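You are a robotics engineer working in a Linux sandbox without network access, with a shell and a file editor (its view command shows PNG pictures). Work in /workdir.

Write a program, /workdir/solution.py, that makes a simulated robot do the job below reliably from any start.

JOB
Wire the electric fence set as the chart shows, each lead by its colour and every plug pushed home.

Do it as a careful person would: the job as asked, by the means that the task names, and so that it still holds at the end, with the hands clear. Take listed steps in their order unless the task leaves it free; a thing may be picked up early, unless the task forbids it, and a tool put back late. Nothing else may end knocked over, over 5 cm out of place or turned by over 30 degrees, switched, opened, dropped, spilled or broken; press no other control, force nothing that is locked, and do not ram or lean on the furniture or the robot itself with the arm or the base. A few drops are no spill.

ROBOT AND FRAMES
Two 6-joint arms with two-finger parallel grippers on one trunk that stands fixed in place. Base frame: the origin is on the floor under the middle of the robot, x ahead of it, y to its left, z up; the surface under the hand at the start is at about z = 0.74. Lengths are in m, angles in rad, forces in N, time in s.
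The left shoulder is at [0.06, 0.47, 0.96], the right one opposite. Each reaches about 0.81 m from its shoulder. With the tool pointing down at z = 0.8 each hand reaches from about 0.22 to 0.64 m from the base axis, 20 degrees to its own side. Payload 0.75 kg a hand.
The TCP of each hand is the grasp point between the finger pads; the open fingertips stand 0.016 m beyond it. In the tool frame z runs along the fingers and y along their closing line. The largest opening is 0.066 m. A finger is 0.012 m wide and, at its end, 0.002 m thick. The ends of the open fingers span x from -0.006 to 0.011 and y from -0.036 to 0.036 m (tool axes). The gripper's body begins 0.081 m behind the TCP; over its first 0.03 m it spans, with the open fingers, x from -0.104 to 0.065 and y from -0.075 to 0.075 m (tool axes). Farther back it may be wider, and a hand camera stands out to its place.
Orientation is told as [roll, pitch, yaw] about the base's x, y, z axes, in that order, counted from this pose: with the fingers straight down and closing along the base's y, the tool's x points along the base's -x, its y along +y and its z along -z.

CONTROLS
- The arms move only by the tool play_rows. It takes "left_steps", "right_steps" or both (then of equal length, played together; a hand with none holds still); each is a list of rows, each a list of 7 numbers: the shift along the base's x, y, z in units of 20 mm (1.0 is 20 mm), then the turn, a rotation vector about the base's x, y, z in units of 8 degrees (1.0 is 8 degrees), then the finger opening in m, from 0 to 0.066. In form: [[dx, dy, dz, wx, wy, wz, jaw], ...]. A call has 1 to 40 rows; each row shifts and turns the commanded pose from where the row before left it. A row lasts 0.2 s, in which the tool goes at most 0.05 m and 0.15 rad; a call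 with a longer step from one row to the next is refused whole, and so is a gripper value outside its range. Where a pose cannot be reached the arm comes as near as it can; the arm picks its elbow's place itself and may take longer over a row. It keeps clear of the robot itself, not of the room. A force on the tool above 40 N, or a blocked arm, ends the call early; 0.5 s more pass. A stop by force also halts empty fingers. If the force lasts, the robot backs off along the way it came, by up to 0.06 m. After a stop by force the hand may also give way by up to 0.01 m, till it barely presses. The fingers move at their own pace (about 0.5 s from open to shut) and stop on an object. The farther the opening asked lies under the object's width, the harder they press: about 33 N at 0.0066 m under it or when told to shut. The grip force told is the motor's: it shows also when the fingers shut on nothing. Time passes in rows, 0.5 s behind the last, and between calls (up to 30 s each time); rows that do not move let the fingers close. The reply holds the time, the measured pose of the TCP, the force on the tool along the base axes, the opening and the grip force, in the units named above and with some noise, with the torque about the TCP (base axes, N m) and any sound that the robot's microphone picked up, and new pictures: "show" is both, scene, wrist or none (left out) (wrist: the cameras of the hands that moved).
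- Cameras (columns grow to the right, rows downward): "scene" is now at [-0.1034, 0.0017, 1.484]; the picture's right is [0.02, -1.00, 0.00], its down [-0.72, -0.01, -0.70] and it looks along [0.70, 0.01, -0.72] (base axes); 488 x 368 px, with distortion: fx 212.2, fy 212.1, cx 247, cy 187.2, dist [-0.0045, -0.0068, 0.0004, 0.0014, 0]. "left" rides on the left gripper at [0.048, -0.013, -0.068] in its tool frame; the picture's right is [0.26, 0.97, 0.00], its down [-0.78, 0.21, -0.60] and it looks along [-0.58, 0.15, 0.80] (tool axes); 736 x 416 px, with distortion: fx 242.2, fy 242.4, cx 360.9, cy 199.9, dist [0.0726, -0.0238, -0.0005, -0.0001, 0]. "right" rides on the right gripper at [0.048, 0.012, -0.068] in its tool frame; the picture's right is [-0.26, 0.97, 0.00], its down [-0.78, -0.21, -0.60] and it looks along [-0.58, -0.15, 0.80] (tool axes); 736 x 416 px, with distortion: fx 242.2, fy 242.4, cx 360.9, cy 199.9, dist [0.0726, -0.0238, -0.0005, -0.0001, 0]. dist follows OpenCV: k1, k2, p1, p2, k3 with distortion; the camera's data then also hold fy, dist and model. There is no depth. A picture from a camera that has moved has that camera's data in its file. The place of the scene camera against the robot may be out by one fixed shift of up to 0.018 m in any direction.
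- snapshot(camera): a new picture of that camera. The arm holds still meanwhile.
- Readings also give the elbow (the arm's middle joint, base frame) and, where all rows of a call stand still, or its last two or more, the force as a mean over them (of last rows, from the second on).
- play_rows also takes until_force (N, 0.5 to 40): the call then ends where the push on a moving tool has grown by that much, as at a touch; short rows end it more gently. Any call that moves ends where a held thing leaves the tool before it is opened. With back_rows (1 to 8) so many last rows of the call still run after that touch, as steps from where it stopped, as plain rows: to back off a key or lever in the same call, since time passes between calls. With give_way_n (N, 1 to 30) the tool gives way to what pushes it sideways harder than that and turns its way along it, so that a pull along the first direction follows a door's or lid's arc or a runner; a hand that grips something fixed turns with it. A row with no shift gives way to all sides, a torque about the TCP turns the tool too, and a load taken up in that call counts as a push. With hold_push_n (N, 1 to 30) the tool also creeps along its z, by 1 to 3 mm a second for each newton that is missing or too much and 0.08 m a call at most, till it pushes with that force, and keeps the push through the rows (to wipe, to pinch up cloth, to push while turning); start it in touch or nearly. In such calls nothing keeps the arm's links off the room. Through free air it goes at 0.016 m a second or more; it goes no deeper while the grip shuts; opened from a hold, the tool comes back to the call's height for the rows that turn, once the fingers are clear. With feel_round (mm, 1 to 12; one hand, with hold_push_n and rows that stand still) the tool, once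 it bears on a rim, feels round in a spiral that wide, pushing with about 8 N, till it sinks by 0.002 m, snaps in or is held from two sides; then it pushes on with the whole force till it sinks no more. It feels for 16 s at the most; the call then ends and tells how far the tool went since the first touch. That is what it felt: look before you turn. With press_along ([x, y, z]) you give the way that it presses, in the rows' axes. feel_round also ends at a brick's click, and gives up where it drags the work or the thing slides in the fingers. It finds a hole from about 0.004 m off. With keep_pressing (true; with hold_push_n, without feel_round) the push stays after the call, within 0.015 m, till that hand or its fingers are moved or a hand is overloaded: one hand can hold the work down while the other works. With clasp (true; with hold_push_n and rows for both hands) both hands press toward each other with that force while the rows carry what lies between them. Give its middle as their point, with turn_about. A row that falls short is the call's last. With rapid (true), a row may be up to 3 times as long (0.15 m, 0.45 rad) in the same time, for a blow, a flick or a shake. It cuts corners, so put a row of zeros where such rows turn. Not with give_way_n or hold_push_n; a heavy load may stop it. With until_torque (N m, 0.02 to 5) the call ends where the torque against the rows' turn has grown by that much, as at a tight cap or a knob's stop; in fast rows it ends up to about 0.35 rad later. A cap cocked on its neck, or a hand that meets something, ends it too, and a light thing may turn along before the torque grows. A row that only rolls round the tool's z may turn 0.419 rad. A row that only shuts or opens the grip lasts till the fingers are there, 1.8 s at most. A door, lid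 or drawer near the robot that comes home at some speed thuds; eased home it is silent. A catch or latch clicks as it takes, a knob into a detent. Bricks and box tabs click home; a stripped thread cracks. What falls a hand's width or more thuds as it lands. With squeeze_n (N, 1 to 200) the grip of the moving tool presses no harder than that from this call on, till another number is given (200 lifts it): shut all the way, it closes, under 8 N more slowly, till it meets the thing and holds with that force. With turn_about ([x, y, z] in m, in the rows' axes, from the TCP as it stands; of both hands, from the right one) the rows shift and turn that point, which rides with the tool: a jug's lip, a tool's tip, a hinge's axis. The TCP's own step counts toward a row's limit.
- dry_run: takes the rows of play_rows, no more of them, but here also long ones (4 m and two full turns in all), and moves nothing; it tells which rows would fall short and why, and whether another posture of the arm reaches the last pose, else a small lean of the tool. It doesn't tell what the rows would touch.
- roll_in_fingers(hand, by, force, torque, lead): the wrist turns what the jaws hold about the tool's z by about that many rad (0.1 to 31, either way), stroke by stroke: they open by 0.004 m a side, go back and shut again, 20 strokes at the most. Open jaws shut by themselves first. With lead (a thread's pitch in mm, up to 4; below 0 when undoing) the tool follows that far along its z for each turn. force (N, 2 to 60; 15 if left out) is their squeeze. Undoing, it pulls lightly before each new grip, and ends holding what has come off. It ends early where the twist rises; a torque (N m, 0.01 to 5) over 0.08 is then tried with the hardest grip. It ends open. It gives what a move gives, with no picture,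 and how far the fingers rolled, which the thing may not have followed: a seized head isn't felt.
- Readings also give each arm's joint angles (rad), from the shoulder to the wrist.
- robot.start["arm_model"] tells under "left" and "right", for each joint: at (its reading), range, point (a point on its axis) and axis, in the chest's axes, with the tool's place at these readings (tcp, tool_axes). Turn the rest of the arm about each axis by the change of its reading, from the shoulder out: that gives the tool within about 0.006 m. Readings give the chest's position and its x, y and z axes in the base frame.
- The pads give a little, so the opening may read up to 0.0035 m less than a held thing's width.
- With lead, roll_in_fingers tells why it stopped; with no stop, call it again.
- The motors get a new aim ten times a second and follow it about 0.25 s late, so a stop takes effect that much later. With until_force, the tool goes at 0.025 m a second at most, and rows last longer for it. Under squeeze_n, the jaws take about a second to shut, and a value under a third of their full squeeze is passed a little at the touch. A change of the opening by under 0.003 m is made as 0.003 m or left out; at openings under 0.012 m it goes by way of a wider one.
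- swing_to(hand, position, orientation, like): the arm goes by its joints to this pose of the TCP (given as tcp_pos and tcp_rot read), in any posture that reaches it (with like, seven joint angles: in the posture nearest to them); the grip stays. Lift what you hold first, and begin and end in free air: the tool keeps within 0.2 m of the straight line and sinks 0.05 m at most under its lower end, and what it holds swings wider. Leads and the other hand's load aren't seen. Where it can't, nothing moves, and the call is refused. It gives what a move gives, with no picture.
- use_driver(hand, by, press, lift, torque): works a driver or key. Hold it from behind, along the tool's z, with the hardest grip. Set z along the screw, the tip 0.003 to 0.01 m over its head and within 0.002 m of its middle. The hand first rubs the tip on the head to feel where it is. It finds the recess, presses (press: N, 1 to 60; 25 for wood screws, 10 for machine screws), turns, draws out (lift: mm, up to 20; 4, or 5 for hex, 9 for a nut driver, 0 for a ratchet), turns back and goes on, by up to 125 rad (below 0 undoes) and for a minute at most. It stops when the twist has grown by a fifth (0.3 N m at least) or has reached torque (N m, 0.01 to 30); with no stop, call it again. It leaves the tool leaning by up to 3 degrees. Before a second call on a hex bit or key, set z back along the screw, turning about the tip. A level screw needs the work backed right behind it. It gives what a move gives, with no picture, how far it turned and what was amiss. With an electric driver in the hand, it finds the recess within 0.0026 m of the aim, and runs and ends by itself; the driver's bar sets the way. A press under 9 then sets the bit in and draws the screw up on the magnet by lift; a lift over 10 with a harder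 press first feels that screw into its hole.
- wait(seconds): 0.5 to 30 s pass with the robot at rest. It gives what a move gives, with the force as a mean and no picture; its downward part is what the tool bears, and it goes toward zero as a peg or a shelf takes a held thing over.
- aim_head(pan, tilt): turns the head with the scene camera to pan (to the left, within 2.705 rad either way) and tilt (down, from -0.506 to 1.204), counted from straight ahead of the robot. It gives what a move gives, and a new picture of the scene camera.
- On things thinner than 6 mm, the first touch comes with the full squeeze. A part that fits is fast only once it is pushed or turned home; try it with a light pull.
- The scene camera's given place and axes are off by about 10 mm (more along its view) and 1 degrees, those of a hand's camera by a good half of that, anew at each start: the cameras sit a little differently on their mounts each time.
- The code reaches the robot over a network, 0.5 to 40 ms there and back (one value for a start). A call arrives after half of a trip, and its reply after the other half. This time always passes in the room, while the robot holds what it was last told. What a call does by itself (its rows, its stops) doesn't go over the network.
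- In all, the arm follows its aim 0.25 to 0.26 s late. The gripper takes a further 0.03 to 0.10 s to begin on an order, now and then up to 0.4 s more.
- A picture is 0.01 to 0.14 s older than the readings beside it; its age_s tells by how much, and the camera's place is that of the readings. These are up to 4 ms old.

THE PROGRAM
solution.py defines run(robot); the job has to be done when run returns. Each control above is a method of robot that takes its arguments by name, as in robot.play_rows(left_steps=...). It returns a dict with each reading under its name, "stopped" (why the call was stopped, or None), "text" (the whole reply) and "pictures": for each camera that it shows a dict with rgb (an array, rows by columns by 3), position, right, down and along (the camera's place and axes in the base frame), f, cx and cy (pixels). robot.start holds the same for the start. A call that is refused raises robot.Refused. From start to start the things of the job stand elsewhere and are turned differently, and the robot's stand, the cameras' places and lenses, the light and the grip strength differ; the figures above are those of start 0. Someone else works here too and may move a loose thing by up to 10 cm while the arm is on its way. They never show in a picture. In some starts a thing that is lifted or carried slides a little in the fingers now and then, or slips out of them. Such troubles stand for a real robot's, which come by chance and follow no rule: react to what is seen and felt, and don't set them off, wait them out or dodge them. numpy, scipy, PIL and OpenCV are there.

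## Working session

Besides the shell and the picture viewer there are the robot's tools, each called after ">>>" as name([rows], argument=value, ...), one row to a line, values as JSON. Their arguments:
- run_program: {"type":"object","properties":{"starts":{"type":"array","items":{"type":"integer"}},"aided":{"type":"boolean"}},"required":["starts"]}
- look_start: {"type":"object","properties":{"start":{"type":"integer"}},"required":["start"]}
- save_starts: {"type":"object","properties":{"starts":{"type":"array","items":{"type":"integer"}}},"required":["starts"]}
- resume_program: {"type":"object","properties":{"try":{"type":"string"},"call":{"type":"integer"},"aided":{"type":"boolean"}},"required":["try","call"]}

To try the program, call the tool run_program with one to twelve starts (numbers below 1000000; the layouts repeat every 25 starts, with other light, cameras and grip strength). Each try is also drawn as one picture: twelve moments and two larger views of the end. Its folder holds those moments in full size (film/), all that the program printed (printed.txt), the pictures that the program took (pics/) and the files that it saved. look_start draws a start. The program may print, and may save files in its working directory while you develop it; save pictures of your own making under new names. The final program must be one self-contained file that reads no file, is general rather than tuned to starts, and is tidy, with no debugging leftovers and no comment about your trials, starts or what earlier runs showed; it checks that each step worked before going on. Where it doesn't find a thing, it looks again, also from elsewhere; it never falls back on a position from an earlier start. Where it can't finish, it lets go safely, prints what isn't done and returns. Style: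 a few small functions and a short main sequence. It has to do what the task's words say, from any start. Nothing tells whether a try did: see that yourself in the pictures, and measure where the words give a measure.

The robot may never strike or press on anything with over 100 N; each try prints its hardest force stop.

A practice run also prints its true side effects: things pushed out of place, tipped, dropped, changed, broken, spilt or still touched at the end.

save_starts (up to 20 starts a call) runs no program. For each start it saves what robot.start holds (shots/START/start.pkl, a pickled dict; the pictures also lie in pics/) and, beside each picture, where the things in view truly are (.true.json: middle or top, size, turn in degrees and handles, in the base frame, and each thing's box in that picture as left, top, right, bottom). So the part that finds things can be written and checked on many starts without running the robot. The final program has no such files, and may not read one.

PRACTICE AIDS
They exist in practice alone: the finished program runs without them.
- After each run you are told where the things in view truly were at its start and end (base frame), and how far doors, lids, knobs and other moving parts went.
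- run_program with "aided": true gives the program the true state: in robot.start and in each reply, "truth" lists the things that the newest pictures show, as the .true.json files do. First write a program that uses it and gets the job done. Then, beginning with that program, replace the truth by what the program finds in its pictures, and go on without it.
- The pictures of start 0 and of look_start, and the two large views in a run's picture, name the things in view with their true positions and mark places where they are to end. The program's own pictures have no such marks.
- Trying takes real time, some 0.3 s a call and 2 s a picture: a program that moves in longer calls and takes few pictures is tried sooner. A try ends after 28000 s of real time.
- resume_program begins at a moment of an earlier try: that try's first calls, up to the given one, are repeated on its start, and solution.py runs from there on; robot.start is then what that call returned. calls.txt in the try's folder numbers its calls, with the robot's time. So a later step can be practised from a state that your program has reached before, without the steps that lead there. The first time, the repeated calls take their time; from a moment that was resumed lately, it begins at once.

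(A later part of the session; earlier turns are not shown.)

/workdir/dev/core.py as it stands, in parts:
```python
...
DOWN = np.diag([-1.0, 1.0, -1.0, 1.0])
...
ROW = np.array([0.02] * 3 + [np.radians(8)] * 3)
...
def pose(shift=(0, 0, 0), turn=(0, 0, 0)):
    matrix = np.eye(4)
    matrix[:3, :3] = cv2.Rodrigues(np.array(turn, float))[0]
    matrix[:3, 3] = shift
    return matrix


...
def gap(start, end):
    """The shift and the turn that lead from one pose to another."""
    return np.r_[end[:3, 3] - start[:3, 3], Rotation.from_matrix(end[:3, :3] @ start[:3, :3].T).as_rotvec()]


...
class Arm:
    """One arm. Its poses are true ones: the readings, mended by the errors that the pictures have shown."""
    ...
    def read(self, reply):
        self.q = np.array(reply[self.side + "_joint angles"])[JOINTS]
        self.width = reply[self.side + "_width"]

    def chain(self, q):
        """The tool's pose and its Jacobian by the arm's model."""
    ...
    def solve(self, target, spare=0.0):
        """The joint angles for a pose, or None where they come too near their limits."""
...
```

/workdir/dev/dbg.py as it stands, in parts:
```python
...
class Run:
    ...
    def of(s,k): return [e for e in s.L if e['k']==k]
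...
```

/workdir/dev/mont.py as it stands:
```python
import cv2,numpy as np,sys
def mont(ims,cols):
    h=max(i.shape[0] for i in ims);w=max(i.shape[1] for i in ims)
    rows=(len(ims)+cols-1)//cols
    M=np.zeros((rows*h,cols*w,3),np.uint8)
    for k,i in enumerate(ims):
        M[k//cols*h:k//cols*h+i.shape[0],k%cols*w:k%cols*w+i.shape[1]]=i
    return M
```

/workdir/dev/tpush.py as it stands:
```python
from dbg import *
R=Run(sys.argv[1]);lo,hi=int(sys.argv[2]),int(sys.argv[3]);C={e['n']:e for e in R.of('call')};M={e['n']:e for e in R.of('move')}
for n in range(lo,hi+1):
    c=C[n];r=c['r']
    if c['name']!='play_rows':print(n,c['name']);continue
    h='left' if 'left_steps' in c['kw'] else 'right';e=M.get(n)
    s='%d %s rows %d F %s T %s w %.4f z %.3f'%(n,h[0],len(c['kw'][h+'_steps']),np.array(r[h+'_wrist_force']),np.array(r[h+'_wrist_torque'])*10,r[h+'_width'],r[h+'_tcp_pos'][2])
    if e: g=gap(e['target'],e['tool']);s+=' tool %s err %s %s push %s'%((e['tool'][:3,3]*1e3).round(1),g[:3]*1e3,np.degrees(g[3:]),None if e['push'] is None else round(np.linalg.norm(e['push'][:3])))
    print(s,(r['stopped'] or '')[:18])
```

View /tmp/m.png

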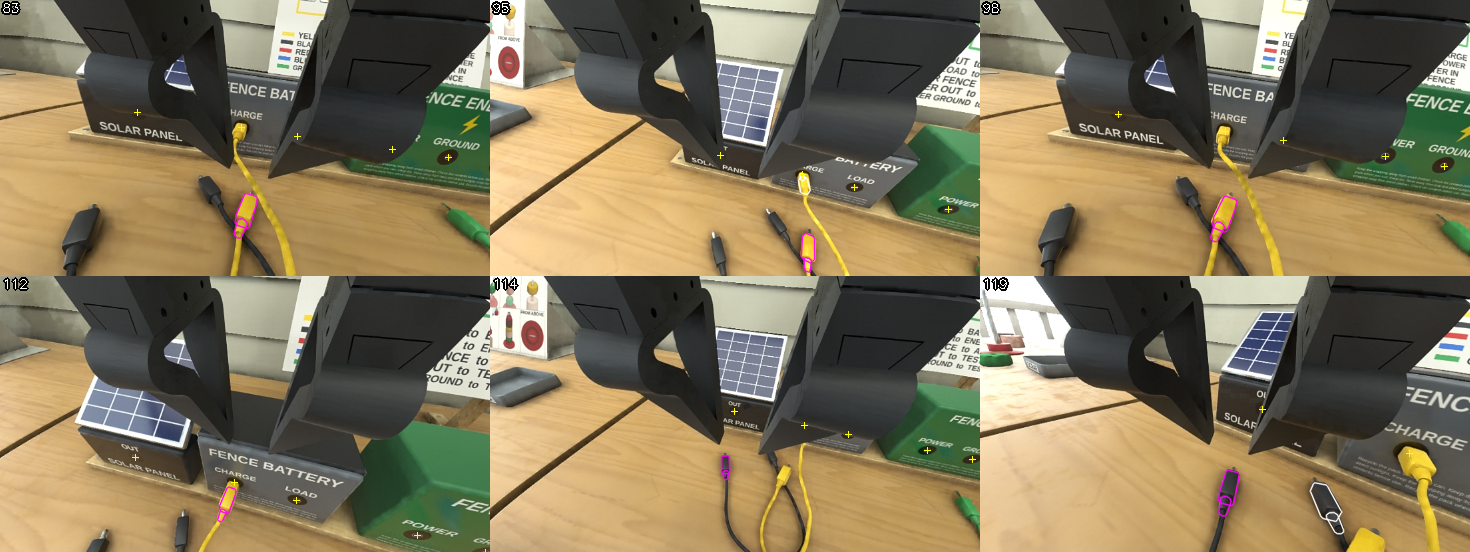

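>>> run_program(starts=[0,3,18,7,13,20], aided=true)

```text
start 0: the program ran to its end; ended at 1333 s after 812 calls; force stops 0; side effects: none; picture: runs/017_start0/film.png
truly, at the start (base frame, m): yellow lead middle [0.248, -0.026, 0.745]; yellow plug middle [0.332, 0.027, 0.746], turned -87.0 degrees; yellow plug middle [0.344, -0.064, 0.746], turned -85.0 degrees; black lead middle [0.233, 0.152, 0.743]; black plug middle [0.304, 0.226, 0.746], turned -71.0 degrees; black plug middle [0.334, 0.137, 0.746], turned -71.0 degrees; red lead middle [0.339, -0.25, 0.744]; red plug middle [0.37, -0.141, 0.747], turned -40.0 degrees; red plug middle [0.447, -0.241, 0.746], turned -57.0 degrees; blue lead middle [0.341, -0.155, 0.743]; blue plug middle [0.434, -0.108, 0.746], turned -90.0 degrees; blue plug middle [0.434, -0.202, 0.746], turned -90.0 degrees; green lead middle [0.253, -0.107, 0.742]; green plug middle [0.426, 0.057, 0.746], turned -97.0 degrees; green plug middle [0.375, -0.311, 0.746], turned -98.0 degrees
truly, at the end (base frame, m): yellow lead middle [0.464, 0.24, 0.781]; yellow plug middle [0.486, 0.15, 0.792], turned -91.0 degrees; yellow plug middle [0.485, 0.28, 0.791], turned 3.0 degrees; black lead middle [0.454, -0.003, 0.768]; black plug middle [0.485, -0.03, 0.791], turned -90.0 degrees; black plug middle [0.486, 0.08, 0.792], turned -89.0 degrees; red lead middle [0.397, -0.2, 0.774]; red plug middle [0.487, -0.255, 0.792], turned -90.0 degrees; blue lead middle [0.412, -0.384, 0.771]; blue plug middle [0.488, -0.42, 0.792], turned -90.0 degrees; blue plug middle [0.488, -0.315, 0.792], turned -89.0 degrees; green lead middle [0.345, -0.276, 0.756]; green plug middle [0.488, -0.09, 0.792], turned -90.0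 degrees; green plug middle [0.487, -0.48, 0.792], turned -90.0 degrees; scrap tray middle [0.475, 0.8, 0.755], turned -90.0 degrees
wired 10

start 3: the program ran to its end; ended at 1068 s after 737 calls; force stops 13, the hardest at 43 N; side effects: none; picture: runs/017_start3/film.png
truly, at the start (base frame, m): yellow lead middle [0.376, 0.196, 0.743]; yellow plug middle [0.435, 0.278, 0.746], turned -63.0 degrees; yellow plug middle [0.478, 0.195, 0.746], turned -63.0 degrees; black lead middle [0.31, 0.422, 0.743]; black plug middle [0.41, 0.404, 0.746], turned -128.0 degrees; black plug middle [0.353, 0.329, 0.746], turned -128.0 degrees; red lead middle [0.328, -0.094, 0.743]; red plug middle [0.407, -0.027, 0.747], turned -77.0 degrees; red plug middle [0.429, -0.117, 0.746], turned -76.0 degrees; blue lead middle [0.397, -0.036, 0.743]; blue plug middle [0.485, 0.018, 0.746], turned -86.0 degrees; blue plug middle [0.492, -0.075, 0.746], turned -85.0 degrees; green lead middle [0.327, -0.074, 0.743]; green plug middle [0.468, 0.115, 0.746], turned -88.0 degrees; green plug middle [0.481, -0.255, 0.746], turned -89.0 degrees
truly, at the end (base frame, m): yellow lead middle [0.463, 0.377, 0.772]; yellow plug middle [0.535, 0.3, 0.792], turned -91.0 degrees; yellow plug middle [0.535, 0.43, 0.791], turned -89.0 degrees; black lead middle [0.488, 0.135, 0.817]; black plug middle [0.535, 0.119, 0.793], turned -88.0 degrees; black plug middle [0.535, 0.229, 0.792], turned -87.0 degrees; red lead middle [0.447, -0.054, 0.778]; red plug middle [0.538, 0.0, 0.792], turned -90.0 degrees; red plug middle [0.538, -0.105, 0.792], turned -90.0 degrees; blue lead middle [0.456, -0.236, 0.794]; blue plug middle [0.537, -0.27, 0.792], turned -90.0 degrees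; blue plug middle [0.538, -0.165, 0.792], turned -90.0 degrees; green lead middle [0.397, -0.139, 0.756]; green plug middle [0.538, 0.06, 0.792], turned -90.0 degrees; green plug middle [0.538, -0.33, 0.792], turned -91.0 degrees; tall standard middle [0.525, -0.771, 0.826], turned -90.0 degrees
wired 10

start 18: the program ran to its end; ended at 1197 s after 772 calls; force stops 4, the hardest at 44 N; side effects: none; picture: runs/017_start18/film.png
truly, at the start (base frame, m): yellow lead middle [0.256, 0.183, 0.743]; yellow plug middle [0.35, 0.214, 0.747], turned -101.0 degrees; yellow plug middle [0.338, 0.114, 0.746], turned -106.0 degrees; black lead middle [0.27, 0.257, 0.744]; black plug middle [0.325, 0.339, 0.746], turned -63.0 degrees; black plug middle [0.375, 0.259, 0.746], turned -64.0 degrees; red lead middle [0.266, -0.21, 0.743]; red plug middle [0.364, -0.178, 0.746], turned -99.0 degrees; red plug middle [0.35, -0.271, 0.746], turned -99.0 degrees; blue lead middle [0.293, -0.091, 0.743]; blue plug middle [0.377, -0.03, 0.746], turned -81.0 degrees; blue plug middle [0.392, -0.123, 0.746], turned -81.0 degrees; green lead middle [0.24, -0.161, 0.742]; green plug middle [0.397, 0.016, 0.746], turned -93.0 degrees; green plug middle [0.377, -0.354, 0.746], turned -93.0 degrees
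truly, at the end (base frame, m): yellow lead middle [0.37, 0.282, 0.793]; yellow plug middle [0.436, 0.25, 0.792], turned -90.0 degrees; yellow plug middle [0.435, 0.379, 0.792], turned 87.0 degrees; black lead middle [0.362, 0.155, 0.777]; black plug middle [0.435, 0.07, 0.791], turned 90.0 degrees; black plug middle [0.435, 0.18, 0.792], turned 89.0 degrees; red lead middle [0.357, -0.094, 0.774]; red plug middle [0.436, -0.155, 0.792], turned -90.0 degrees; blue lead middle [0.356, -0.28, 0.774]; blue plug middle [0.437, -0.32, 0.792], turned -90.0 degrees; blue plug middle [0.438, -0.215, 0.792], turned -89.0 degrees; green lead middle [0.298, -0.19, 0.757]; green plug middle [0.437, -0.38, 0.792], turned -91.0 degrees; tall standard middle [0.425, -0.821, 0.826], turned -90.0 degrees
wired 10

start 7: the program ran to its end; ended at 1542 s after 989 calls; force stops 10, the hardest at 49 N; side effects: none; picture: runs/017_start7/film.png
truly, at the start (base frame, m): yellow lead middle [0.349, 0.301, 0.743]; yellow plug middle [0.45, 0.295, 0.746], turned -121.0 degrees; yellow plug middle [0.402, 0.214, 0.746], turned -121.0 degrees; black lead middle [0.403, 0.399, 0.743]; black plug middle [0.485, 0.459, 0.746], turned -81.0 degrees; black plug middle [0.499, 0.366, 0.746], turned -81.0 degrees; red lead middle [0.341, 0.033, 0.744]; red plug middle [0.443, 0.057, 0.747], turned -103.0 degrees; red plug middle [0.419, -0.034, 0.746], turned -104.0 degrees; blue lead middle [0.387, 0.045, 0.743]; blue plug middle [0.472, 0.1, 0.746], turned -87.0 degrees; blue plug middle [0.485, 0.003, 0.746], turned -86.0 degrees; green lead middle [0.291, -0.07, 0.742]; green plug middle [0.371, 0.153, 0.746], turned -71.0 degrees; green plug middle [0.491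, -0.197, 0.746], turned -71.0 degrees
truly, at the end (base frame, m): yellow lead middle [0.511, 0.44, 0.773]; yellow plug middle [0.535, 0.35, 0.792], turned -90.0 degrees; yellow plug middle [0.534, 0.48, 0.792], turned 83.0 degrees; black lead middle [0.472, 0.199, 0.769]; black plug middle [0.536, 0.17, 0.792], turned -89.0 degrees; black plug middle [0.535, 0.279, 0.792], turned -88.0 degrees; red lead middle [0.45, -0.02, 0.788]; red plug middle [0.537, 0.05, 0.792], turned -89.0 degrees; red plug middle [0.538, -0.055, 0.792], turned -90.0 degrees; blue lead middle [0.459, -0.179, 0.772]; blue plug middle [0.538, -0.22, 0.792], turned -90.0 degrees; blue plug middle [0.538, -0.115, 0.792], turned -89.0 degrees; green lead middle [0.397, -0.088, 0.756]; green plug middle [0.538, 0.11, 0.792], turned -90.0 degrees; green plug middle [0.538, -0.28, 0.792], turned -90.0 degrees; tall standard middle [0.525, -0.721, 0.826], turned -90.0 degrees
wired 10

start 13: the program ran to its end; ended at 2800 s after 1795 calls; force stops 14, the hardest at 50 N; side effects: none; picture: runs/017_start13/film.png
truly, at the start (base frame, m): yellow lead middle [0.314, 0.092, 0.742]; yellow plug middle [0.414, 0.108, 0.746], turned -109.0 degrees; yellow plug middle [0.384, 0.018, 0.746], turned -109.0 degrees; black lead middle [0.4, 0.289, 0.743]; black plug middle [0.487, 0.342, 0.746], turned -86.0 degrees; black plug middle [0.493, 0.248, 0.746], turned -86.0 degrees; red lead middle [0.355, -0.125, 0.744]; red plug middle [0.444, -0.071, 0.746], turned -86.0 degrees; red plug middle [0.451, -0.165, 0.746], turned -86.0 degrees; blue lead middle [0.381, -0.055, 0.743]; blue plug middle [0.477, -0.016, 0.746], turned -95.0 degrees; blue plug middle [0.47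, -0.11, 0.746], turned -95.0 degrees; green lead middle [0.378, -0.143, 0.744]; green plug middle [0.464, 0.031, 0.746], turned -84.0 degrees; green plug middle [0.5, -0.338, 0.746], turned -84.0 degrees
truly, at the end (base frame, m): yellow lead middle [0.513, 0.339, 0.775]; yellow plug middle [0.535, 0.25, 0.792], turned -92.0 degrees; yellow plug middle [0.535, 0.38, 0.793], turned -177.0 degrees; black lead middle [0.495, 0.095, 0.767]; black plug middle [0.536, 0.07, 0.792], turned -90.0 degrees; black plug middle [0.536, 0.179, 0.792], turned -88.0 degrees; red lead middle [0.467, -0.118, 0.778]; red plug middle [0.536, -0.05, 0.792], turned -90.0 degrees; red plug middle [0.537, -0.155, 0.792], turned -90.0 degrees; blue lead middle [0.469, -0.282, 0.768]; blue plug middle [0.538, -0.32, 0.792], turned -90.0 degrees; blue plug middle [0.537, -0.215, 0.792], turned -89.0 degrees; green lead middle [0.433, -0.154, 0.765]; green plug middle [0.538, 0.01, 0.792], turned -90.0 degrees; green plug middle [0.538, -0.38, 0.792], turned -90.0 degrees; tall standard middle [0.525, -0.821, 0.826], turned -90.0 degrees
wired 9

start 20: the program ran to its end; ended at 1752 s after 951 calls; force stops 5, the hardest at 40 N; side effects: none; picture: runs/017_start20/film.png
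truly, at the start (base frame, m): yellow lead middle [0.347, 0.084, 0.743]; yellow plug middle [0.448, 0.085, 0.746], turned -117.0 degrees; yellow plug middle [0.406, 0.001, 0.746], turned -117.0 degrees; black lead middle [0.313, 0.212, 0.743]; black plug middle [0.386, 0.284, 0.746], turned -73.0 degrees; black plug middle [0.413, 0.194, 0.746], turned -73.0 degrees; red lead middle [0.323, -0.28, 0.743]; red plug middle [0.425, -0.259, 0.746], turned -106.0 degrees; red plug middle [0.4, -0.35, 0.746], turned -106.0 degrees; blue lead middle [0.393, -0.166, 0.743]; blue plug middle [0.466, -0.092, 0.746], turned -72.0 degrees; blue plug middle [0.495, -0.181, 0.746], turned -72.0 degrees; green lead middle [0.296, -0.227, 0.742]; green plug middle [0.456, -0.052, 0.746], turned -94.0 degrees; green plug middle [0.43, -0.422, 0.746], turned -94.0 degrees
truly, at the end (base frame, m): yellow lead middle [0.471, 0.237, 0.771]; yellow plug middle [0.536, 0.15, 0.792], turned -91.0 degrees; yellow plug middle [0.532, 0.28, 0.793], turned -91.0 degrees; black lead middle [0.406, 0.064, 0.758]; black plug middle [0.415, 0.101, 0.749], turned -101.0 degrees; black plug middle [0.535, 0.08, 0.792], turned -88.0 degrees; red lead middle [0.495, -0.172, 0.767]; red plug middle [0.537, -0.255, 0.792], turned -91.0 degrees; red plug middle [0.538, -0.15, 0.792], turned -90.0 degrees; blue lead middle [0.463, -0.385, 0.769]; blue plug middle [0.538, -0.42, 0.792], turned -90.0 degrees; blue plug middle [0.538, -0.315, 0.792], turned -90.0 degrees; green lead middle [0.396, -0.288, 0.756]; green plug middle [0.538, -0.09, 0.792], turned -90.0 degrees; green plug middle [0.537, -0.48, 0.792], turned -90.0 degrees
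wired 8
```

```bash
cd /workdir; for s in 0 3; do echo == $s; cat runs/017_start$s/log.txt | cut -c1-210; done
```

```text
== 0
21|44 survey right [503.8 -92.0 -1.7] mount [-6.5 1.1 -0.6] err [18 4 1 -59 -56 -70]
42|92 survey left [496.2 -83.5 12.6] mount [-0.4 -3.9 -6.4] err [-4 -3 -0 -29 48 -3]
53|131 yellow (-156 25 6) (-167 117 3)
61|143   picked l (-167 117 3) tilt 30 w 0.0118
76|164    battery CHARGE held [-1.1 -0.7 13.2] 30.0 touch -1.3 [-2.4 -3.8]
83|172    MISS 2:1.0 4:1.7 6:2.1 8:2.1 [-1.2 -0.2][-0.3 -0.0]
90|180    MISS 2:0.5 4:0.8 6:0.4 8:1.1 [-0.4 0.3][0.5 0.1]
100|190    push True 2:2.7 4:5.0 6:8.6 8:9.8 0:9.7 [0.4 -2.1][-0.1 -1.2]
113|215 yellow (-168 108 -72)
123|237   picked l (-168 108 -72) tilt 30 w 0.0118
141|264    panel OUT held [-2.5 -1.0 12.9] 31.1 touch 2.9 [0.9 -5.4]
148|272    MISS 2:-3.4 4:-2.8 6:-3.2 8:-2.6 [-2.6 -5.5][-3.2 -8.1]
155|280    MISS 2:-3.0 4:-3.2 6:-2.4 8:-2.7 [-2.0 -4.2][-2.4 -7.2]
162|287    MISS 2:-1.5 4:-2.1 6:-1.7 8:-1.6 [-0.6 -0.2][-0.4 -0.8]
179|313    panel OUT held [-2.1 -0.9 12.6] 30.8 touch -0.2 [-4.0 -5.9]
190|325    MISS 2:0.5 4:1.0 6:0.8 8:0.3 [-1.3 -0.3][-0.7 -0.9]
197|332    MISS 2:0.6 4:0.6 6:0.8 8:0.5 [-1.0 -1.2][-1.0 -1.5]
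206|342    MISS 2:-0.3 4:-0.0 6:0.0 8:0.2 [-2.3 -3.0][-3.6 -6.3]
yellow lead: the pin did not find the socket
214|358 yellow (-86 353 -21)
214|358   DETOUR l grip [2 0 13] [  0.   0. 180.] to (-100 367 0)
222|376   picked l (-86 353 -21) tilt 0 w 0.0169
230|392 yellow (-101 348 -18)
yellow lead: a pose is out of reach
237|408 yellow (-101 348 -19)
245|429   picked l (-101 348 -19) tilt 35 w 0.0169
yellow lead: the plug is not square in the fingers
260|454 yellow (-126 348 18)
268|469   picked l (-126 348 18) tilt 30 w 0.0118
284|493    panel OUT held [-1.2 -1.2 10.7] 29.7 touch 0.9 [-1.2 -2.3]
293|503    MISS 2:1.1 4:1.4 6:1.6 8:1.6 [-0.7 -1.3][0.4 -2.2]
300|511    MISS 2:0.7 4:0.5 6:0.8 8:0.5 [0.3 -0.7][0.6 -1.6]
312|524    push True 2:2.1 4:2.4 6:4.4 8:5.0 8:4.9 10:5.3 12:6.8 14:9.6 0:8.6 [0.3 -1.5][0.6 -3.4]
317|533 black (-195 314 19) (-165 225 18)
325|545   picked l (-165 225 18) tilt 30 w 0.0118
341|568    battery LOAD held [-3.3 -0.8 12.7] 30.9 touch 0.4 [-1.7 -2.8]
349|576    MISS 2:0.6 4:0.8 6:1.4 8:1.4 [-0.9 -1.8][-0.4 -0.9]
357|585    MISS 2:0.5 4:0.2 6:0.6 8:0.2 [-1.4 -1.1][-1.7 -2.6]
368|597    push True 2:1.5 4:2.1 6:3.9 8:5.4 8:5.3 10:7.9 12:9.6 0:9.8 [-1.2 -1.9][0.2 -1.6]
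373|605 black (-178 311 81)
381|620   picked l (-178 311 81) tilt 30 w 0.0118
398|647    energizer POWER held [-6.5 -0.6 12.1] 30.5 touch -0.5 [-4.9 -3.3]
407|657    MISS 2:1.2 4:1.2 6:1.0 8:1.3 [-0.2 -1.5][-0.7 -0.2]
418|669    MISS 2:0.2 4:-0.3 6:0.7 8:0.7 [-1.8 -2.5][-3.9 -4.5]
431|684    push True 2:1.9 4:4.0 6:5.2 8:7.7 8:9.6 0:9.4 [-0.4 -2.0][-0.3 -2.7]
440|703 red (-129 -57 51) (-53 -155 33)
448|729   picked r (-129 -57 51) tilt 35 w 0.0118
463|755    energizer FENCE held [0.2 1.0 15.1] 36.9 touch 2.9 [1.5 -1.4]
473|765    push True 2:4.2 4:6.8 6:8.5 8:9.6 8:10.9 10:13.8 0:14.1 [-0.7 -0.9][-1.2 -0.2]
486|786 red (-104 -159 -32)
494|801   picked r (-104 -159 -32) tilt 30 w 0.0118
510|823    arrester IN held [-4.4 0.4 13.9] 30.4 touch 1.2 [2.6 -3.3]
518|832    push True 2:4.2 4:7.9 6:9.2 8:12.9 0:12.4 [0.3 -1.6][0.3 -0.9]
523|841 blue (-68 -18 1) (-68 -113 -1)
531|856   picked r (-68 -113 -1) tilt 30 w 0.0118
550|883    arrester OUT held [-2.8 0.4 14.5] 30.9 touch 1.4 [1.7 -4.3]
562|897    push True 2:3.7 4:7.0 6:8.6 8:9.6 8:10.4 10:11.4 12:14.6 0:14.1 [0.3 -1.1][0.3 -0.9]
567|907 blue (-92 -78 42)
575|921   picked r (-92 -78 42) tilt 25 w 0.0118
591|944    tester FENCE held [-2.9 0.8 14.5] 26.8 touch 3.4 [0.8 -3.0]
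601|955    push True 2:0.2 4:1.1 6:0.8 8:7.5 8:9.8 10:13.6 0:13.5 [-0.2 -1.2][-0.4 -0.2]
610|975 green (-122 -214 -10) (-76 148 -7)
618|987   picked l (-76 148 -7) tilt 30 w 0.0118
green lead: a pose is out of reach
634|1015 green (-122 -215 -10) (-79 150 -7)
644|1038   picked l (-79 150 -7) tilt 30 w 0.0118
green lead: a pose is out of reach
662|1069 green (-122 -215 -10) (-79 147 -12)
672|1091   picked l (-79 147 -12) tilt 30 w 0.0118
green lead: a pose is out of reach
703|1155 green (-122 -214 -10)
711|1173   picked r (-122 -214 -10) tilt 30 w 0.0118
727|1200    tester GROUND held [-7.0 0.4 14.0] 31.1 touch 2.5 [0.1 -3.8]
737|1211    push True 2:3.7 4:6.7 6:7.9 8:9.6 8:9.8 10:12.2 0:12.3 [-0.2 -1.1][0.5 -0.7]
745|1229 green (-90 127 52)
753|1243   picked r (-90 127 52) tilt 30 w 0.0118
769|1264    energizer GROUND held [0.7 0.7 14.8] 30.0 touch 2.2 [3.6 -2.1]
776|1272    MISS 2:0.7 4:0.9 6:0.8 8:0.7 [1.4 0.1][2.0 -0.6]
785|1282    MISS 2:-0.9 4:-0.5 6:-0.3 8:-0.0 [2.6 -3.6][5.5 -5.0]
795|1293    push True 2:3.2 4:4.6 6:8.0 8:10.3 8:10.6 10:13.7 0:13.4 [0.3 -1.0][-0.4 -1.7]
812|1333 real 2098 s
== 3
21|43 survey right [544.8 63.7 5.4] mount [9.3 4.9 -3.4] err [-24 -4 -3 76 12 31]
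41|89 survey left [547.5 60.6 1.2] mount [-0.5 -5.0 4.8] err [-9 -2 4 24 -20 31]
43|99 yellow (-114 216 28) (-71 132 26)
51|112   picked l (-114 216 28) tilt 30 w 0.012
67|134    battery CHARGE held [-2.4 -0.3 13.0] 29.7 touch 3.1 [0.1 -8.0]
77|145    push True 2:-0.2 4:-0.3 6:0.0 8:3.8 8:7.1 0:6.8 [0.2 -1.0][0.2 -1.4]
82|152 yellow (-102 137 -32)
90|165   picked l (-102 137 -32) tilt 25 w 0.012
107|186    panel OUT held [-1.0 -0.3 13.3] 24.8 touch 2.1 [0.2 -6.5]
116|195    MISS 2:-0.6 4:-0.3 6:-0.3 8:0.3 [-0.8 -1.3][-1.0 -1.9]
128|208    *   force on the tool passed its limit at 40 N 
135|216    * snap  force on the tool passed its limit at 40 N 
136|217    push True 2:0.3 4:-0.0 6:0.4 8:4.4 8:4.7 10:5.4 12:6.9 0:8.0 8:11.5 10:12.9 0:14.2 [-0.7 0.2][-0.4 5.3]
141|226 black (-195 273 -37) (-138 347 -35)
151|253   picked l (-195 273 -37) tilt 30 w 0.012
166|280    battery LOAD held [-4.9 -0.6 11.4] 29.7 touch 1.3 [-2.6 -4.4]
174|288    MISS 2:1.4 4:1.6 6:2.2 8:2.2 [-0.4 -2.2][-0.8 -1.7]
195|310    *   force on the tool passed its limit at 40 N 
206|321    *   force on the tool passed its limit at 40 N 
215|330    *   force on the tool passed its limit at 40 N 
223|338    push False 2:1.4 4:0.7 6:2.0 8:5.3 8:6.3 10:7.1 12:6.9 14:7.0 16:8.8 0:8.8 8:10.4 10:11.1 12:11.6 14:12.3 0:12.7 8:12.0 10:12.0 12:12.1 14:13.0 16:14.1 18:16.4 0:17.1 8:16.3 10:16.6 12:17.2 14:18.5 0
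black lead: the plug would not go home
230|351 black (-138 307 50) (-84 143 0)
238|367   picked l (-84 143 0) tilt 30 w 0.012
254|389    battery LOAD held [-3.2 -0.2 14.5] 30.3 touch 1.1 [-0.8 -5.3]
265|401    MISS 2:0.8 4:1.2 6:1.7 8:1.6 [-0.4 -1.7][-0.5 -2.0]
276|413    MISS 2:0.3 4:0.7 6:1.1 8:0.8 [-2.2 0.6][-1.8 -1.5]
287|424    push True 2:1.6 4:3.5 6:4.5 8:6.1 8:6.9 10:9.2 0:8.9 [-0.3 -2.9][0.4 -3.3]
292|432 black (-138 303 57)
300|446   picked l (-138 303 57) tilt 30 w 0.012
316|469    energizer POWER held [-2.3 0.1 13.9] 29.9 touch -0.6 [-2.5 -3.5]
326|479    MISS 2:1.7 4:1.4 6:1.6 8:1.3 [-1.9 -0.4][-2.5 -1.6]
333|487    MISS 2:0.4 4:0.9 6:1.4 8:1.6 [0.2 -1.2][-0.7 0.1]
344|498    push True 2:1.8 4:2.2 6:2.4 8:5.2 8:6.4 10:9.3 0:9.3 [-1.3 -3.0][-0.1 -3.3]
353|518 red (-123 -178 13) (-144 -89 14)
361|532   picked r (-123 -178 13) tilt 30 w 0.012
377|554    arrester IN held [-2.3 0.2 14.8] 30.4 touch 0.4 [3.0 -4.4]
388|565    push True 2:3.8 4:4.4 6:7.3 8:8.4 8:8.8 10:9.9 12:13.1 0:13.6 [-0.6 -0.9][-0.6 -2.2]
393|572 red (-130 -61 48)
401|586   picked r (-130 -61 48) tilt 30 w 0.012
417|609    energizer FENCE held [-2.8 0.2 13.9] 30.1 touch 0.9 [1.9 -3.3]
430|624    *   force on the tool passed its limit at 40 N 
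437|631    push True 2:0.8 4:4.9 6:7.7 8:9.1 8:9.8 10:9.8 0:9.8 8:15.4 10:17.7 0:17.9 [0.2 -2.6][-0.6 9.3]
441|637 blue (-59 -136 4) (-66 -41 7)
449|650   picked r (-59 -136 4) tilt 30 w 0.012
468|674    arrester OUT held [-1.6 0.1 15.4] 30.6 touch 0.1 [2.8 -3.4]
478|684    push True 2:6.9 4:9.7 6:11.8 8:14.8 0:14.1 [-0.5 -1.1][-0.4 -1.5]
483|693 blue (-87 -78 41)
493|709   picked r (-87 -78 41) tilt 30 w 0.012
510|732    tester FENCE held [-3.4 0.1 14.7] 30.9 touch -2.0 [4.5 -4.8]
517|740    MISS 2:-0.3 4:-0.2 6:-0.3 8:0.5 [2.0 -4.8][2.9 -7.7]
526|750    MISS 2:-0.1 4:-0.0 6:0.2 8:-0.1 [0.3 -4.1][0.2 -6.4]
539|763    push True 2:3.7 4:5.7 6:7.2 8:7.0 8:7.7 10:9.7 12:10.0 14:12.5 0:13.2 [-0.1 -0.5][-0.1 -2.4]
548|781 green (-69 -314 -4) (-75 54 9)
556|794   picked l (-75 54 9) tilt 30 w 0.012
574|818    energizer GROUND held [-1.9 -0.6 13.0] 29.8 touch 2.1 [-1.1 -0.2]
588|834    push True 2:2.6 4:4.4 6:6.1 8:9.4 8:10.8 10:13.6 0:14.0 [0.4 -0.7][0.6 -0.3]
592|839    *   force on the tool passed its limit at 40 N 
594|842    *   force on the tool passed its limit at 40 N 
598|854 green (-71 -314 1)
607|868   picked r (-71 -314 1) tilt 30 w 0.012
609|873    *   force on the tool passed its limit at 40 N 
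green lead: stopped in row 12 (right hand): the force on the tool passed its limit at 40 N (the readings are from after the stop); the commanded pose is now the measured one
618|888 green (-113 -338 3)
626|905   picked r (-113 -338 3) tilt 30 w 0.012
641|927    tester GROUND held [3.6 0.4 15.6] 30.5 touch 0.7 [1.4 -5.8]
653|940    *   force on the tool passed its limit at 40 N 
659|947    *   force on the tool passed its limit at 43 N 
664|952    *   force on the tool passed its limit at 40 N 
669|958    *   force on the tool passed its limit at 40 N 
677|966    push False 2:1.2 4:1.3 6:5.6 8:6.8 8:6.6 10:7.1 12:7.2 14:8.1 0:8.6 8:12.6 0:11.7 0:12.5 0:12.4 -2:11.1 -4:9.4 -6:1.0 -8:-9.9 [0.3 -2.3][24.9 -5.7]
green lead: the plug would not go home
684|980 green (-85 -363 5)
692|997   picked r (-85 -363 5) tilt 30 w 0.012
709|1022    tester GROUND held [-6.3 0.2 13.9] 30.6 touch 1.1 [1.4 -4.4]
720|1034    push True 2:4.2 4:7.5 6:9.8 8:11.7 8:11.6 10:14.4 0:14.1 [0.4 -1.2][-0.0 -0.8]
737|1068 real 1955 s
```

```bash
cd /workdir; for s in 18 7 13 20; do echo == $s; cat runs/017_start$s/log.txt | grep -v -E "MISS|picked|held|push True|survey" | sed -e 's/force on the tool passed its limit at/STOP/; s/(the readings.*//' | cut -c1-130 | awk '{printf "%s ;", $0} END {print ""}' | tr -s ' '; grep -c MISS runs/017_start$s/log.txt; done; cd dev; python3 tpush.py 17_start3 424 437 | cut -c1-150; python3 tpush.py 17_start3 590 595 | cut -c1-150;  python3 tpush.py 17_start3 607 610 | cut -c1-150
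```

```text
== 18
43|101 yellow (-111 106 -16) (-100 206 -11) ;98|178 yellow (-116 121 -48) ;98|178 DETOUR l grip [-3 0 13] [ 0. -15. 0.] to (-100 171 -0) ;114|205 yellow (-95 163 -14) ;176|288 * STOP 41 N ;189|301 * STOP 44 N ;yellow lead: stopped in row 1 (left hand): the STOP 44 N ;196|323 yellow (-88 359 24) ;243|399 black (-88 276 -40) (-121 341 40) ;301|499 black (-85 205 -45) ;301|499 DETOUR l grip [-3 0 15] [ 20. -15. -3.] to (-100 89 -0) ;black lead: the fingers missed the plug ;315|522 black (-78 205 -44) ;315|522 DETOUR l grip [2 0 15] [ 20. -15. -3.] to (-100 89 -0) ;333|555 black (-101 115 -39) ;373|628 red (-102 -280 -9) (-88 -186 -8) ;436|706 * STOP 40 N ;452|726 red (-115 -276 -42) ;489|778 blue (-74 -41 8) (-60 -134 9) ;499|796 * STOP 40 N ;blue lead: stopped in row 7 (right hand): the STOP 40 N ;506|808 blue (-74 -41 9) (-56 -139 7) ;572|895 blue (-86 -100 28) ;620|970 green (-75 -363 -3) (-53 10 1) ;707|1091 green (-75 -363 -3) ;772|1197 real 2168 s ;
12
== 7
44|96 yellow (-99 189 -29) (-146 108 -30) ;44|96 DETOUR l grip [-3 0 13] [ 0. -15. 0.] to (-100 230 0) ;62|126 yellow (-102 231 -7) (-145 109 -31) ;125|227 yellow (-146 118 -60) ;176|304 * STOP 40 N ;181|309 * STOP 44 N ;187|315 * STOP 48 N ;192|320 * STOP 40 N ;197|325 push False 2:1.7 4:2.2 6:2.3 8:3.2 8:3.9 10:4.3 12:4.5 0:3.8 8:4.1 10:4.5 12:5.0 0:3.9 8:4.8 10:4.8 12:4.5 14:4.9 0:4.4 ;yellow lead: the plug would not go home ;204|344 yellow (-87 368 59) ;258|422 * STOP 47 N ;265|430 * STOP 44 N ;272|438 * STOP 40 N ;279|446 push False 2:1.8 4:1.7 6:2.8 8:3.9 8:4.9 10:5.8 12:8.7 14:10.8 16:13.6 0:14.7 8:16.8 10:17.1 12:17.7 14:18.6 0:17.5 8:1 ;yellow lead: the plug would not go home ;284|456 yellow (-72 378 30) ;325|523 * STOP 49 N ;335|540 black (-49 256 2) (-22 327 159) ;black lead: the pin did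 not find the socket ;444|706 black (-116 296 26) (-79 171 10) ;503|790 black (-112 300 43) ;562|871 red (-108 -51 -12) (-132 -143 -13) ;599|922 * STOP 40 N ;610|936 red (-116 -170 -42) ;661|1022 blue (-67 -108 4) (-79 -10 3) ;712|1105 blue (-98 -65 48) ;724|1131 * STOP 40 N ;blue lead: stopped in row 10 (right hand): the STOP 40 N ;735|1149 blue (-67 -131 16) ;801|1264 green (-60 -309 18) (-180 42 20) ;846|1331 green (-60 -309 18) ;green lead: the plug is not where it was ;852|1341 green (-55 -307 14) ;936|1455 green (-38 -388 9) ;989|1542 real 2610 s ;
18
== 13
43|103 yellow (-135 99 -16) (-166 11 -19) ;86|161 yellow (-175 113 -74) ;172|274 * STOP 40 N ;179|282 * STOP 40 N ;187|291 * STOP 40 N ;193|298 * STOP 40 N ;201|306 push False 2:2.5 4:3.2 6:3.7 8:4.1 8:3.4 10:4.5 12:5.3 0:5.8 8:10.0 10:11.6 0:11.9 8:13.8 10:13.8 12:14.6 0:15.3 8:15.6 ;yellow lead: the plug would not go home ;208|319 yellow (-84 356 46) ;yellow lead: the pin did not find the socket ;301|442 yellow (-91 371 37) ;yellow lead: the pin did not find the socket ;406|597 yellow (-74 378 16) ;450|660 * STOP 40 N ;457|668 * STOP 50 N ;463|674 * STOP 46 N ;471|683 push False 2:3.6 4:3.4 6:3.3 8:3.5 8:3.6 10:3.3 12:3.9 14:5.0 16:5.6 0:4.9 8:5.4 10:5.1 12:6.4 14:5.9 16:7.0 0:6.5 8:16 ;yellow lead: the plug would not go home ;476|693 yellow (-46 382 7) ;yellow lead: the pin did not find the socket ;575|839 yellow (-79 382 13) ;yellow lead: the pin did not find the socket ;677|990 yellow (-81 381 28) ;775|1130 black (-61 331 5) (-55 238 4) ;black lead: the pin did not find the socket ;879|1263 black (-114 297 28) (-79 171 6) ;935|1336 black (-114 296 45) ;black lead: the pin did not find the socket ;1036|1464 black (-79 70 -60) ;1132|1598 red (-107 -82 4) (-100 -175 5) ;1170|1650 red (-102 -75 25) ;1218|1710 *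 STOP 40 N ;1224|1717 * STOP 40 N ;1229|1722 * STOP 40 N ;1235|1728 * STOP 40 N ;1241|1735 push False 2:2.4 4:2.7 6:2.6 8:2.5 8:7.5 10:8.3 0:7.9 8:16.0 0:18.4 0:18.0 8:18.9 0:18.6 -2:7.8 -4:-12.7 [0.8 -1.0][3 ;red lead: the plug would not go home ;red lead: no loose plug was found ;red lead: no loose plug was found ;red lead: no loose plug was found ;red lead: no loose plug was found ;red lead: no loose plug was found ;red lead: no loose plug was found ;red lead: no loose plug was found ;red lead: no loose plug was found ;1503|2371 blue (-74 -25 -6) (-82 -119 -4) ;1541|2423 blue (-64 -63 40) ;blue lead: the plug is not where it was ;1547|2435 blue (-56 -57 27) ;1552|2442 * STOP 40 N ;blue lead: stopped in row 4 (right hand): the STOP 40 N ;1559|2453 blue (-43 -51 18) ;1572|2475 * STOP 40 N ;blue lead: stopped in row 10 (right hand): the STOP 40 N ;1581|2488 blue (-106 -76 45) ;1643|2573 green (-50 -346 -8) (-91 9 25) ;1743|2714 green (-50 -347 -8) ;1778|2764 * snap STOP 40 N ;Not done: the red lead is not in energizer FENCE. ;1795|2800 real 4579 s ;
55
== 20
44|98 yellow (-143 94 -26) (-100 178 -25) ;103|173 yellow (-149 114 -62) ;158|247 * STOP 40 N ;168|256 * STOP 40 N ;177|266 * STOP 40 N ;186|275 * STOP 40 N ;yellow lead: stopped in row 3 (left hand): the STOP 40 N ;187|276 * STOP 40 N ;yellow lead: no loose plug was found ;220|340 yellow (-93 352 140) ;220|340 DETOUR l grip [-7 0 15] [ 23. 31. 173.] to (-100 366 56) ;yellow lead: the plug is not where it was ;yellow lead: no loose plug was found ;yellow lead: no loose plug was found ;yellow lead: no loose plug was found ;312|545 yellow (-92 354 141) ;312|545 DETOUR l grip [-7 0 15] [ 23. 31. 173.] to (-100 367 56) ;yellow lead: the plug is not where it was ;yellow lead: no loose plug was found ;yellow lead: no loose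 plug was found ;370|677 black (-135 283 16) (-163 372 18) ;424|750 black (-167 316 75) ;black lead: a pose is out of reach ;445|794 black (-119 222 -13) ;black lead: a pose is out of reach ;488|899 black (-130 202 -12) ;black lead: a pose is out of reach ;512|948 black (-130 202 -15) ;black lead: a pose is out of reach ;538|1006 black (-128 203 -17) ;black lead: a pose is out of reach ;565|1065 black (-131 198 -13) ;black lead: a pose is out of reach ;607|1168 black (-128 199 -13) ;black lead: a pose is out of reach ;631|1217 black (-134 192 -12) ;black lead: a pose is out of reach ;657|1276 black (-128 199 -18) ;black lead: a pose is out of reach ;679|1325 red (-152 -257 -16) (-126 -167 -15) ;717|1381 red (-138 -276 -54) ;761|1443 blue (-56 -94 18) (-85 -4 18) ;802|1502 blue (-133 -87 58) ;851|1585 green (-122 -331 -3) (-96 38 -4) ;890|1640 green (-121 -331 -4) ;Not done: the yellow lead is not in panel OUT. ;Not done: the black lead is not in energizer POWER. ;951|1752 real 2375 s ;
5
424 r rows 2 F [0.  7.9 3.6] T [-1.6  0.9 -2.2] w 0.0120 z 0.804 tool [518.3  -2.1 802.7] err [-1.8  0.8 -1.1] [-0.1 -0.1  0.2] push 2 
425 r rows 3 F [-14.7 -11.4   2.9] T [0.1 0.  0.5] w 0.0120 z 0.805 tool [522.3  -2.9 803. ] err [ 2.  -0.9  0.4] [ 0.  -0.3 -0.1] push 4 
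426 r rows 3 F [-20.2 -15.    4.1] T [ 0.7 -0.4  0.8] w 0.0120 z 0.805 tool [525.1  -2.8 803.6] err [0.8 0.2 0.4] [ 0.2 -0.  -0.2] push 6 
427 r rows 3 F [-26.4 -14.8   5.3] T [ 0.  -0.1  0.7] w 0.0120 z 0.805 tool [526.6  -3.1 803.6] err [-0.5 -0.3 -0.1] [ 0.5  0.3 -0.4] push 8 
428 r rows 2 F [-25.3 -13.6   6.4] T [-2.9  1.7 -0.9] w 0.0120 z 0.805 tool [527.3  -3.2 804.2] err [-1.3 -0.1  0.7] [ 0.3  0.1 -0. ] push 8 
429 r rows 2 F [-27.1 -11.4   6.3] T [-1.5  4.3 -1.1] w 0.0120 z 0.805 tool [527.3  -3.4 803.5] err [-2.  -0.2 -0.7] [ 0.3  0.2 -0.2] push 10 
430 r rows 2 F [-2.2 -3.2  1.7] T [ 2.4 -0.6  0.5] w 0.0120 z 0.805 stopped in row 2 (
431 r rows 1 F [10.3 13.4 -5.7] T [-1.4  3.1 -1.3] w 0.0120 z 0.805 tool [527.3  -2.8 803.8] err [0.1 0.2 0.3] [ 0.4  0.1 -0.3] push 0 
432 r rows 3 F [ 2.5  5.1 -5.6] T [-2.1  0.5 -0.5] w 0.0189 z 0.807 
433 r rows 3 F [-2.  -3.  -1.3] T [-1.6  1.6 -0.9] w 0.0192 z 0.811 tool [530.8  -1.3 810.6] err [ 3.5  0.3 11.3] [ 0.8 -0.7 -0.3] push None 
434 r rows 3 F [-3.4 -2.9 -2.2] T [-0.1  0.9 -0.1] w 0.0120 z 0.811 
435 r rows 4 F [-27.4 -16.2   0.2] T [-1.2  1.2  1.2] w 0.0120 z 0.811 tool [532.8  -4.1 809.8] err [-1.1  0.2 -0.4] [ 0.8  0.2 -0.5] push 8 
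436 r rows 2 F [-30.4 -17.4   0.7] T [0.9 4.1 0.9] w 0.0120 z 0.811 tool [535.2  -4.9 810. ] err [ 0.4 -0.8  0.3] [ 0.6  0.4 -0.2] push 10 
437 r rows 2 F [-16.  -19.2  -0.7] T [ 0.  -1.5  1.2] w 0.0120 z 0.811 tool [535.4  -4.5 809.8] err [ 0.3  0.5 -0.1] [-0.2  0.4 -0.3] push 0 
590 l rows 6 F [11.7 -9.8 -8.1] T [0.4 1.6 1.7] w 0.0267 z 0.833 tool [512.4  58.4 832.7] err [ -3.5   3.7 -15. ] [0.2 1.3 1. ] push None 
591 l rows 5 F [  8.1  -7.6 -18.7] T [-3.2 -1.5 -0.7] w 0.0267 z 0.841 tool [504.9  63.6 839.8] err [ -7.5   5.3 -35.2] [2.3 2.6 0.3] push None 
592 l rows 16 F [-3.6  5.3  0.2] T [1.1 2.8 1.1] w 0.0261 z 0.832 stopped in row 3 (
593 l rows 6 F [ 21.  -19.4 -12. ] T [-0.4 -0.1 -0.8] w 0.0267 z 0.868 tool [500.9  69.6 865.7] err [ 9.7  2.1 -9.3] [ 0.8 -0.3 -0.3] push None 
594 l rows 15 F [-4.   5.4 -0.4] T [0.6 2.7 1.4] w 0.0261 z 0.862 stopped in row 3 (
595 l rows 15 F [-1.   1.  -0.8] T [-1.4 -0.3  0.4] w 0.0258 z 0.990 tool [324.1  84.6 989.8] err [ -5.9 -15.4  29.8] [-3.3 -3.1 -1.2] push None 
607 r rows 9 F [ 1.2 -0.4 -4.7] T [ 1.3 -1.1  1.4] w 0.0120 z 0.816 tool [ 475.6 -256.7  814.1] err [-0.7 -3.6 -4.9] [-0.4  0.4 -0.2] push None 
608 r rows 8 F [ 5.2  3.2 -3.5] T [0.9 0.5 0. ] w 0.0120 z 0.875 tool [ 475.6 -256.3  872.8] err [ 0.1  0.4 -2.2] [-0.1 -0.1 -0. ] push None 
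609 r rows 16 F [ 4.2  4.3 -9.2] T [-0.6 -0.7 -2.4] w 0.0120 z 0.870 stopped in row 12 
610 r rows 3 F [  8.    5.2 -13.4] T [ 1.3 -1.8 -2.6] w 0.0120 z 0.871 tool [ 435.6 -272.4  870.6] err [1.3 0.1 1.2] [-0.1 -0.2  0.2] push None 
```

```bash
cd /workdir/dev; cat > tk.py <<'E'
from dbg import *
def series(R):
    class Rb: start=R.start
    arms={s:Arm(Rb,s) for s in ('left','right')};cmd={s:arms[s].rest for s in arms};out=[];dirty={s:0 for s in arms}
    for e in R.of('call'):
        r=e['r'];kw=e['kw']
        if e['name']=='swing_to': cmd[kw['hand']]=pose(kw['position'])@DOWN;dirty[kw['hand']]=0
        if e['name']!='play_rows':continue
        s='left' if 'left_steps' in kw else 'right';a=arms[s];a.read(r);C=cmd[s].copy()
        for row in kw[s+'_steps']:
            d=np.array(row[:6])*ROW;C[:3,3]+=d[:3];C[:3,:3]=pose(turn=d[3:])[:3,:3]@C[:3,:3]
        stop=bool(r['stopped'] or 'out of reach' in r['text'])
        if stop: C=a.chain(a.q)[0];dirty[s]+=1
        cmd[s]=C;aim=a.q.copy()
        for _ in range(15):
            f,J=a.chain(aim);aim+=np.linalg.solve(J.T@J+1e-6*np.eye(6),J.T@gap(f,C))
        J=a.chain(a.q)[1];W=np.r_[r[s+'_wrist_force'],r[s+'_wrist_torque']]
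        out.append(dict(n=e['n'],s=s,lag=aim-a.q,tau=-J.T@W,dirty=dirty[s],stop=stop,J=J,q=a.q.copy(),W=W,C=C,text=r['text']))
    return out
if __name__=='__main__':
  for s in (0,3,7,13,18,20):
    R=Run('17_start%d'%s);S=series(R)
    for side in ('left','right'):
        D=[d for d in S if not d['dirty'] and d['s']==side and abs(d['q'][4])>.25];L=np.array([d['lag'] for d in D]);T=np.array([d['tau'] for d in D])
        K=[];G=[];E=[]
        for j in range(6):
            k,c=np.polyfit(L[:,j],T[:,j],1);K.append(k);G.append(-c/k*1e3);E.append(np.std(T[:,j]-k*L[:,j]-c))
        print(s,side[0],len(D),'K',np.round(K).astype(int),'sag',np.round(G).astype(int),'res',['%.2f'%x for x in E])
E
python3 tk.py
```

```text
0 l 377 K [ 61  49 213  21  75   1] sag [ 0 -8 -5  6  3 42] res ['0.54', '0.92', '1.56', '0.41', '1.18', '0.08']
0 r 247 K [ 53  31 258  29  82   1] sag [-2  1 -5  0  2  2] res ['0.38', '0.55', '1.15', '0.35', '0.95', '0.06']
3 l 123 K [ 63 103 224  20  95   1] sag [  1 -10  -4  -2   5  -6] res ['0.52', '1.09', '1.55', '0.38', '1.26', '0.07']
3 r 87 K [ 59  16 163  51 136   1] sag [-1  5 -5  2  3  5] res ['0.60', '0.86', '1.82', '0.34', '1.38', '0.05']
7 l 117 K [ 60  52 185  17  91   2] sag [ -1 -11  -2   6   3   4] res ['0.37', '0.76', '1.56', '0.32', '0.84', '0.07']
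7 r 168 K [ 56  48 189  28  90   2] sag [ -1 -15  -3   3   2   4] res ['0.48', '1.10', '1.86', '0.32', '1.37', '0.06']
13 l 225 K [ 51  12 113  32 109   1] sag [ 1 15  4  1  0  8] res ['0.65', '0.88', '2.29', '0.31', '1.62', '0.05']
13 r 228 K [ 62  62 223  39 153   2] sag [ -2 -11  -5   0   1   4] res ['0.44', '0.80', '1.51', '0.26', '1.14', '0.05']
18 l 161 K [ 63  25 260  38  61   1] sag [ 0 -7 -2  1  3 23] res ['0.57', '0.81', '1.14', '0.39', '1.21', '0.06']
18 r 119 K [ 68  33 226  43  42   1] sag [-2 -8 -2  4  3 15] res ['0.41', '0.72', '1.44', '0.35', '0.55', '0.07']
20 l 372 K [ 59  28 112  40  74   2] sag [-1 -7  1  1  1  4] res ['0.45', '0.99', '2.15', '0.28', '1.34', '0.06']
20 r 256 K [ 52  38 226  18 106   1] sag [ 1 -7 -5  3  1  2] res ['0.38', '0.71', '1.60', '0.26', '0.97', '0.06']
```

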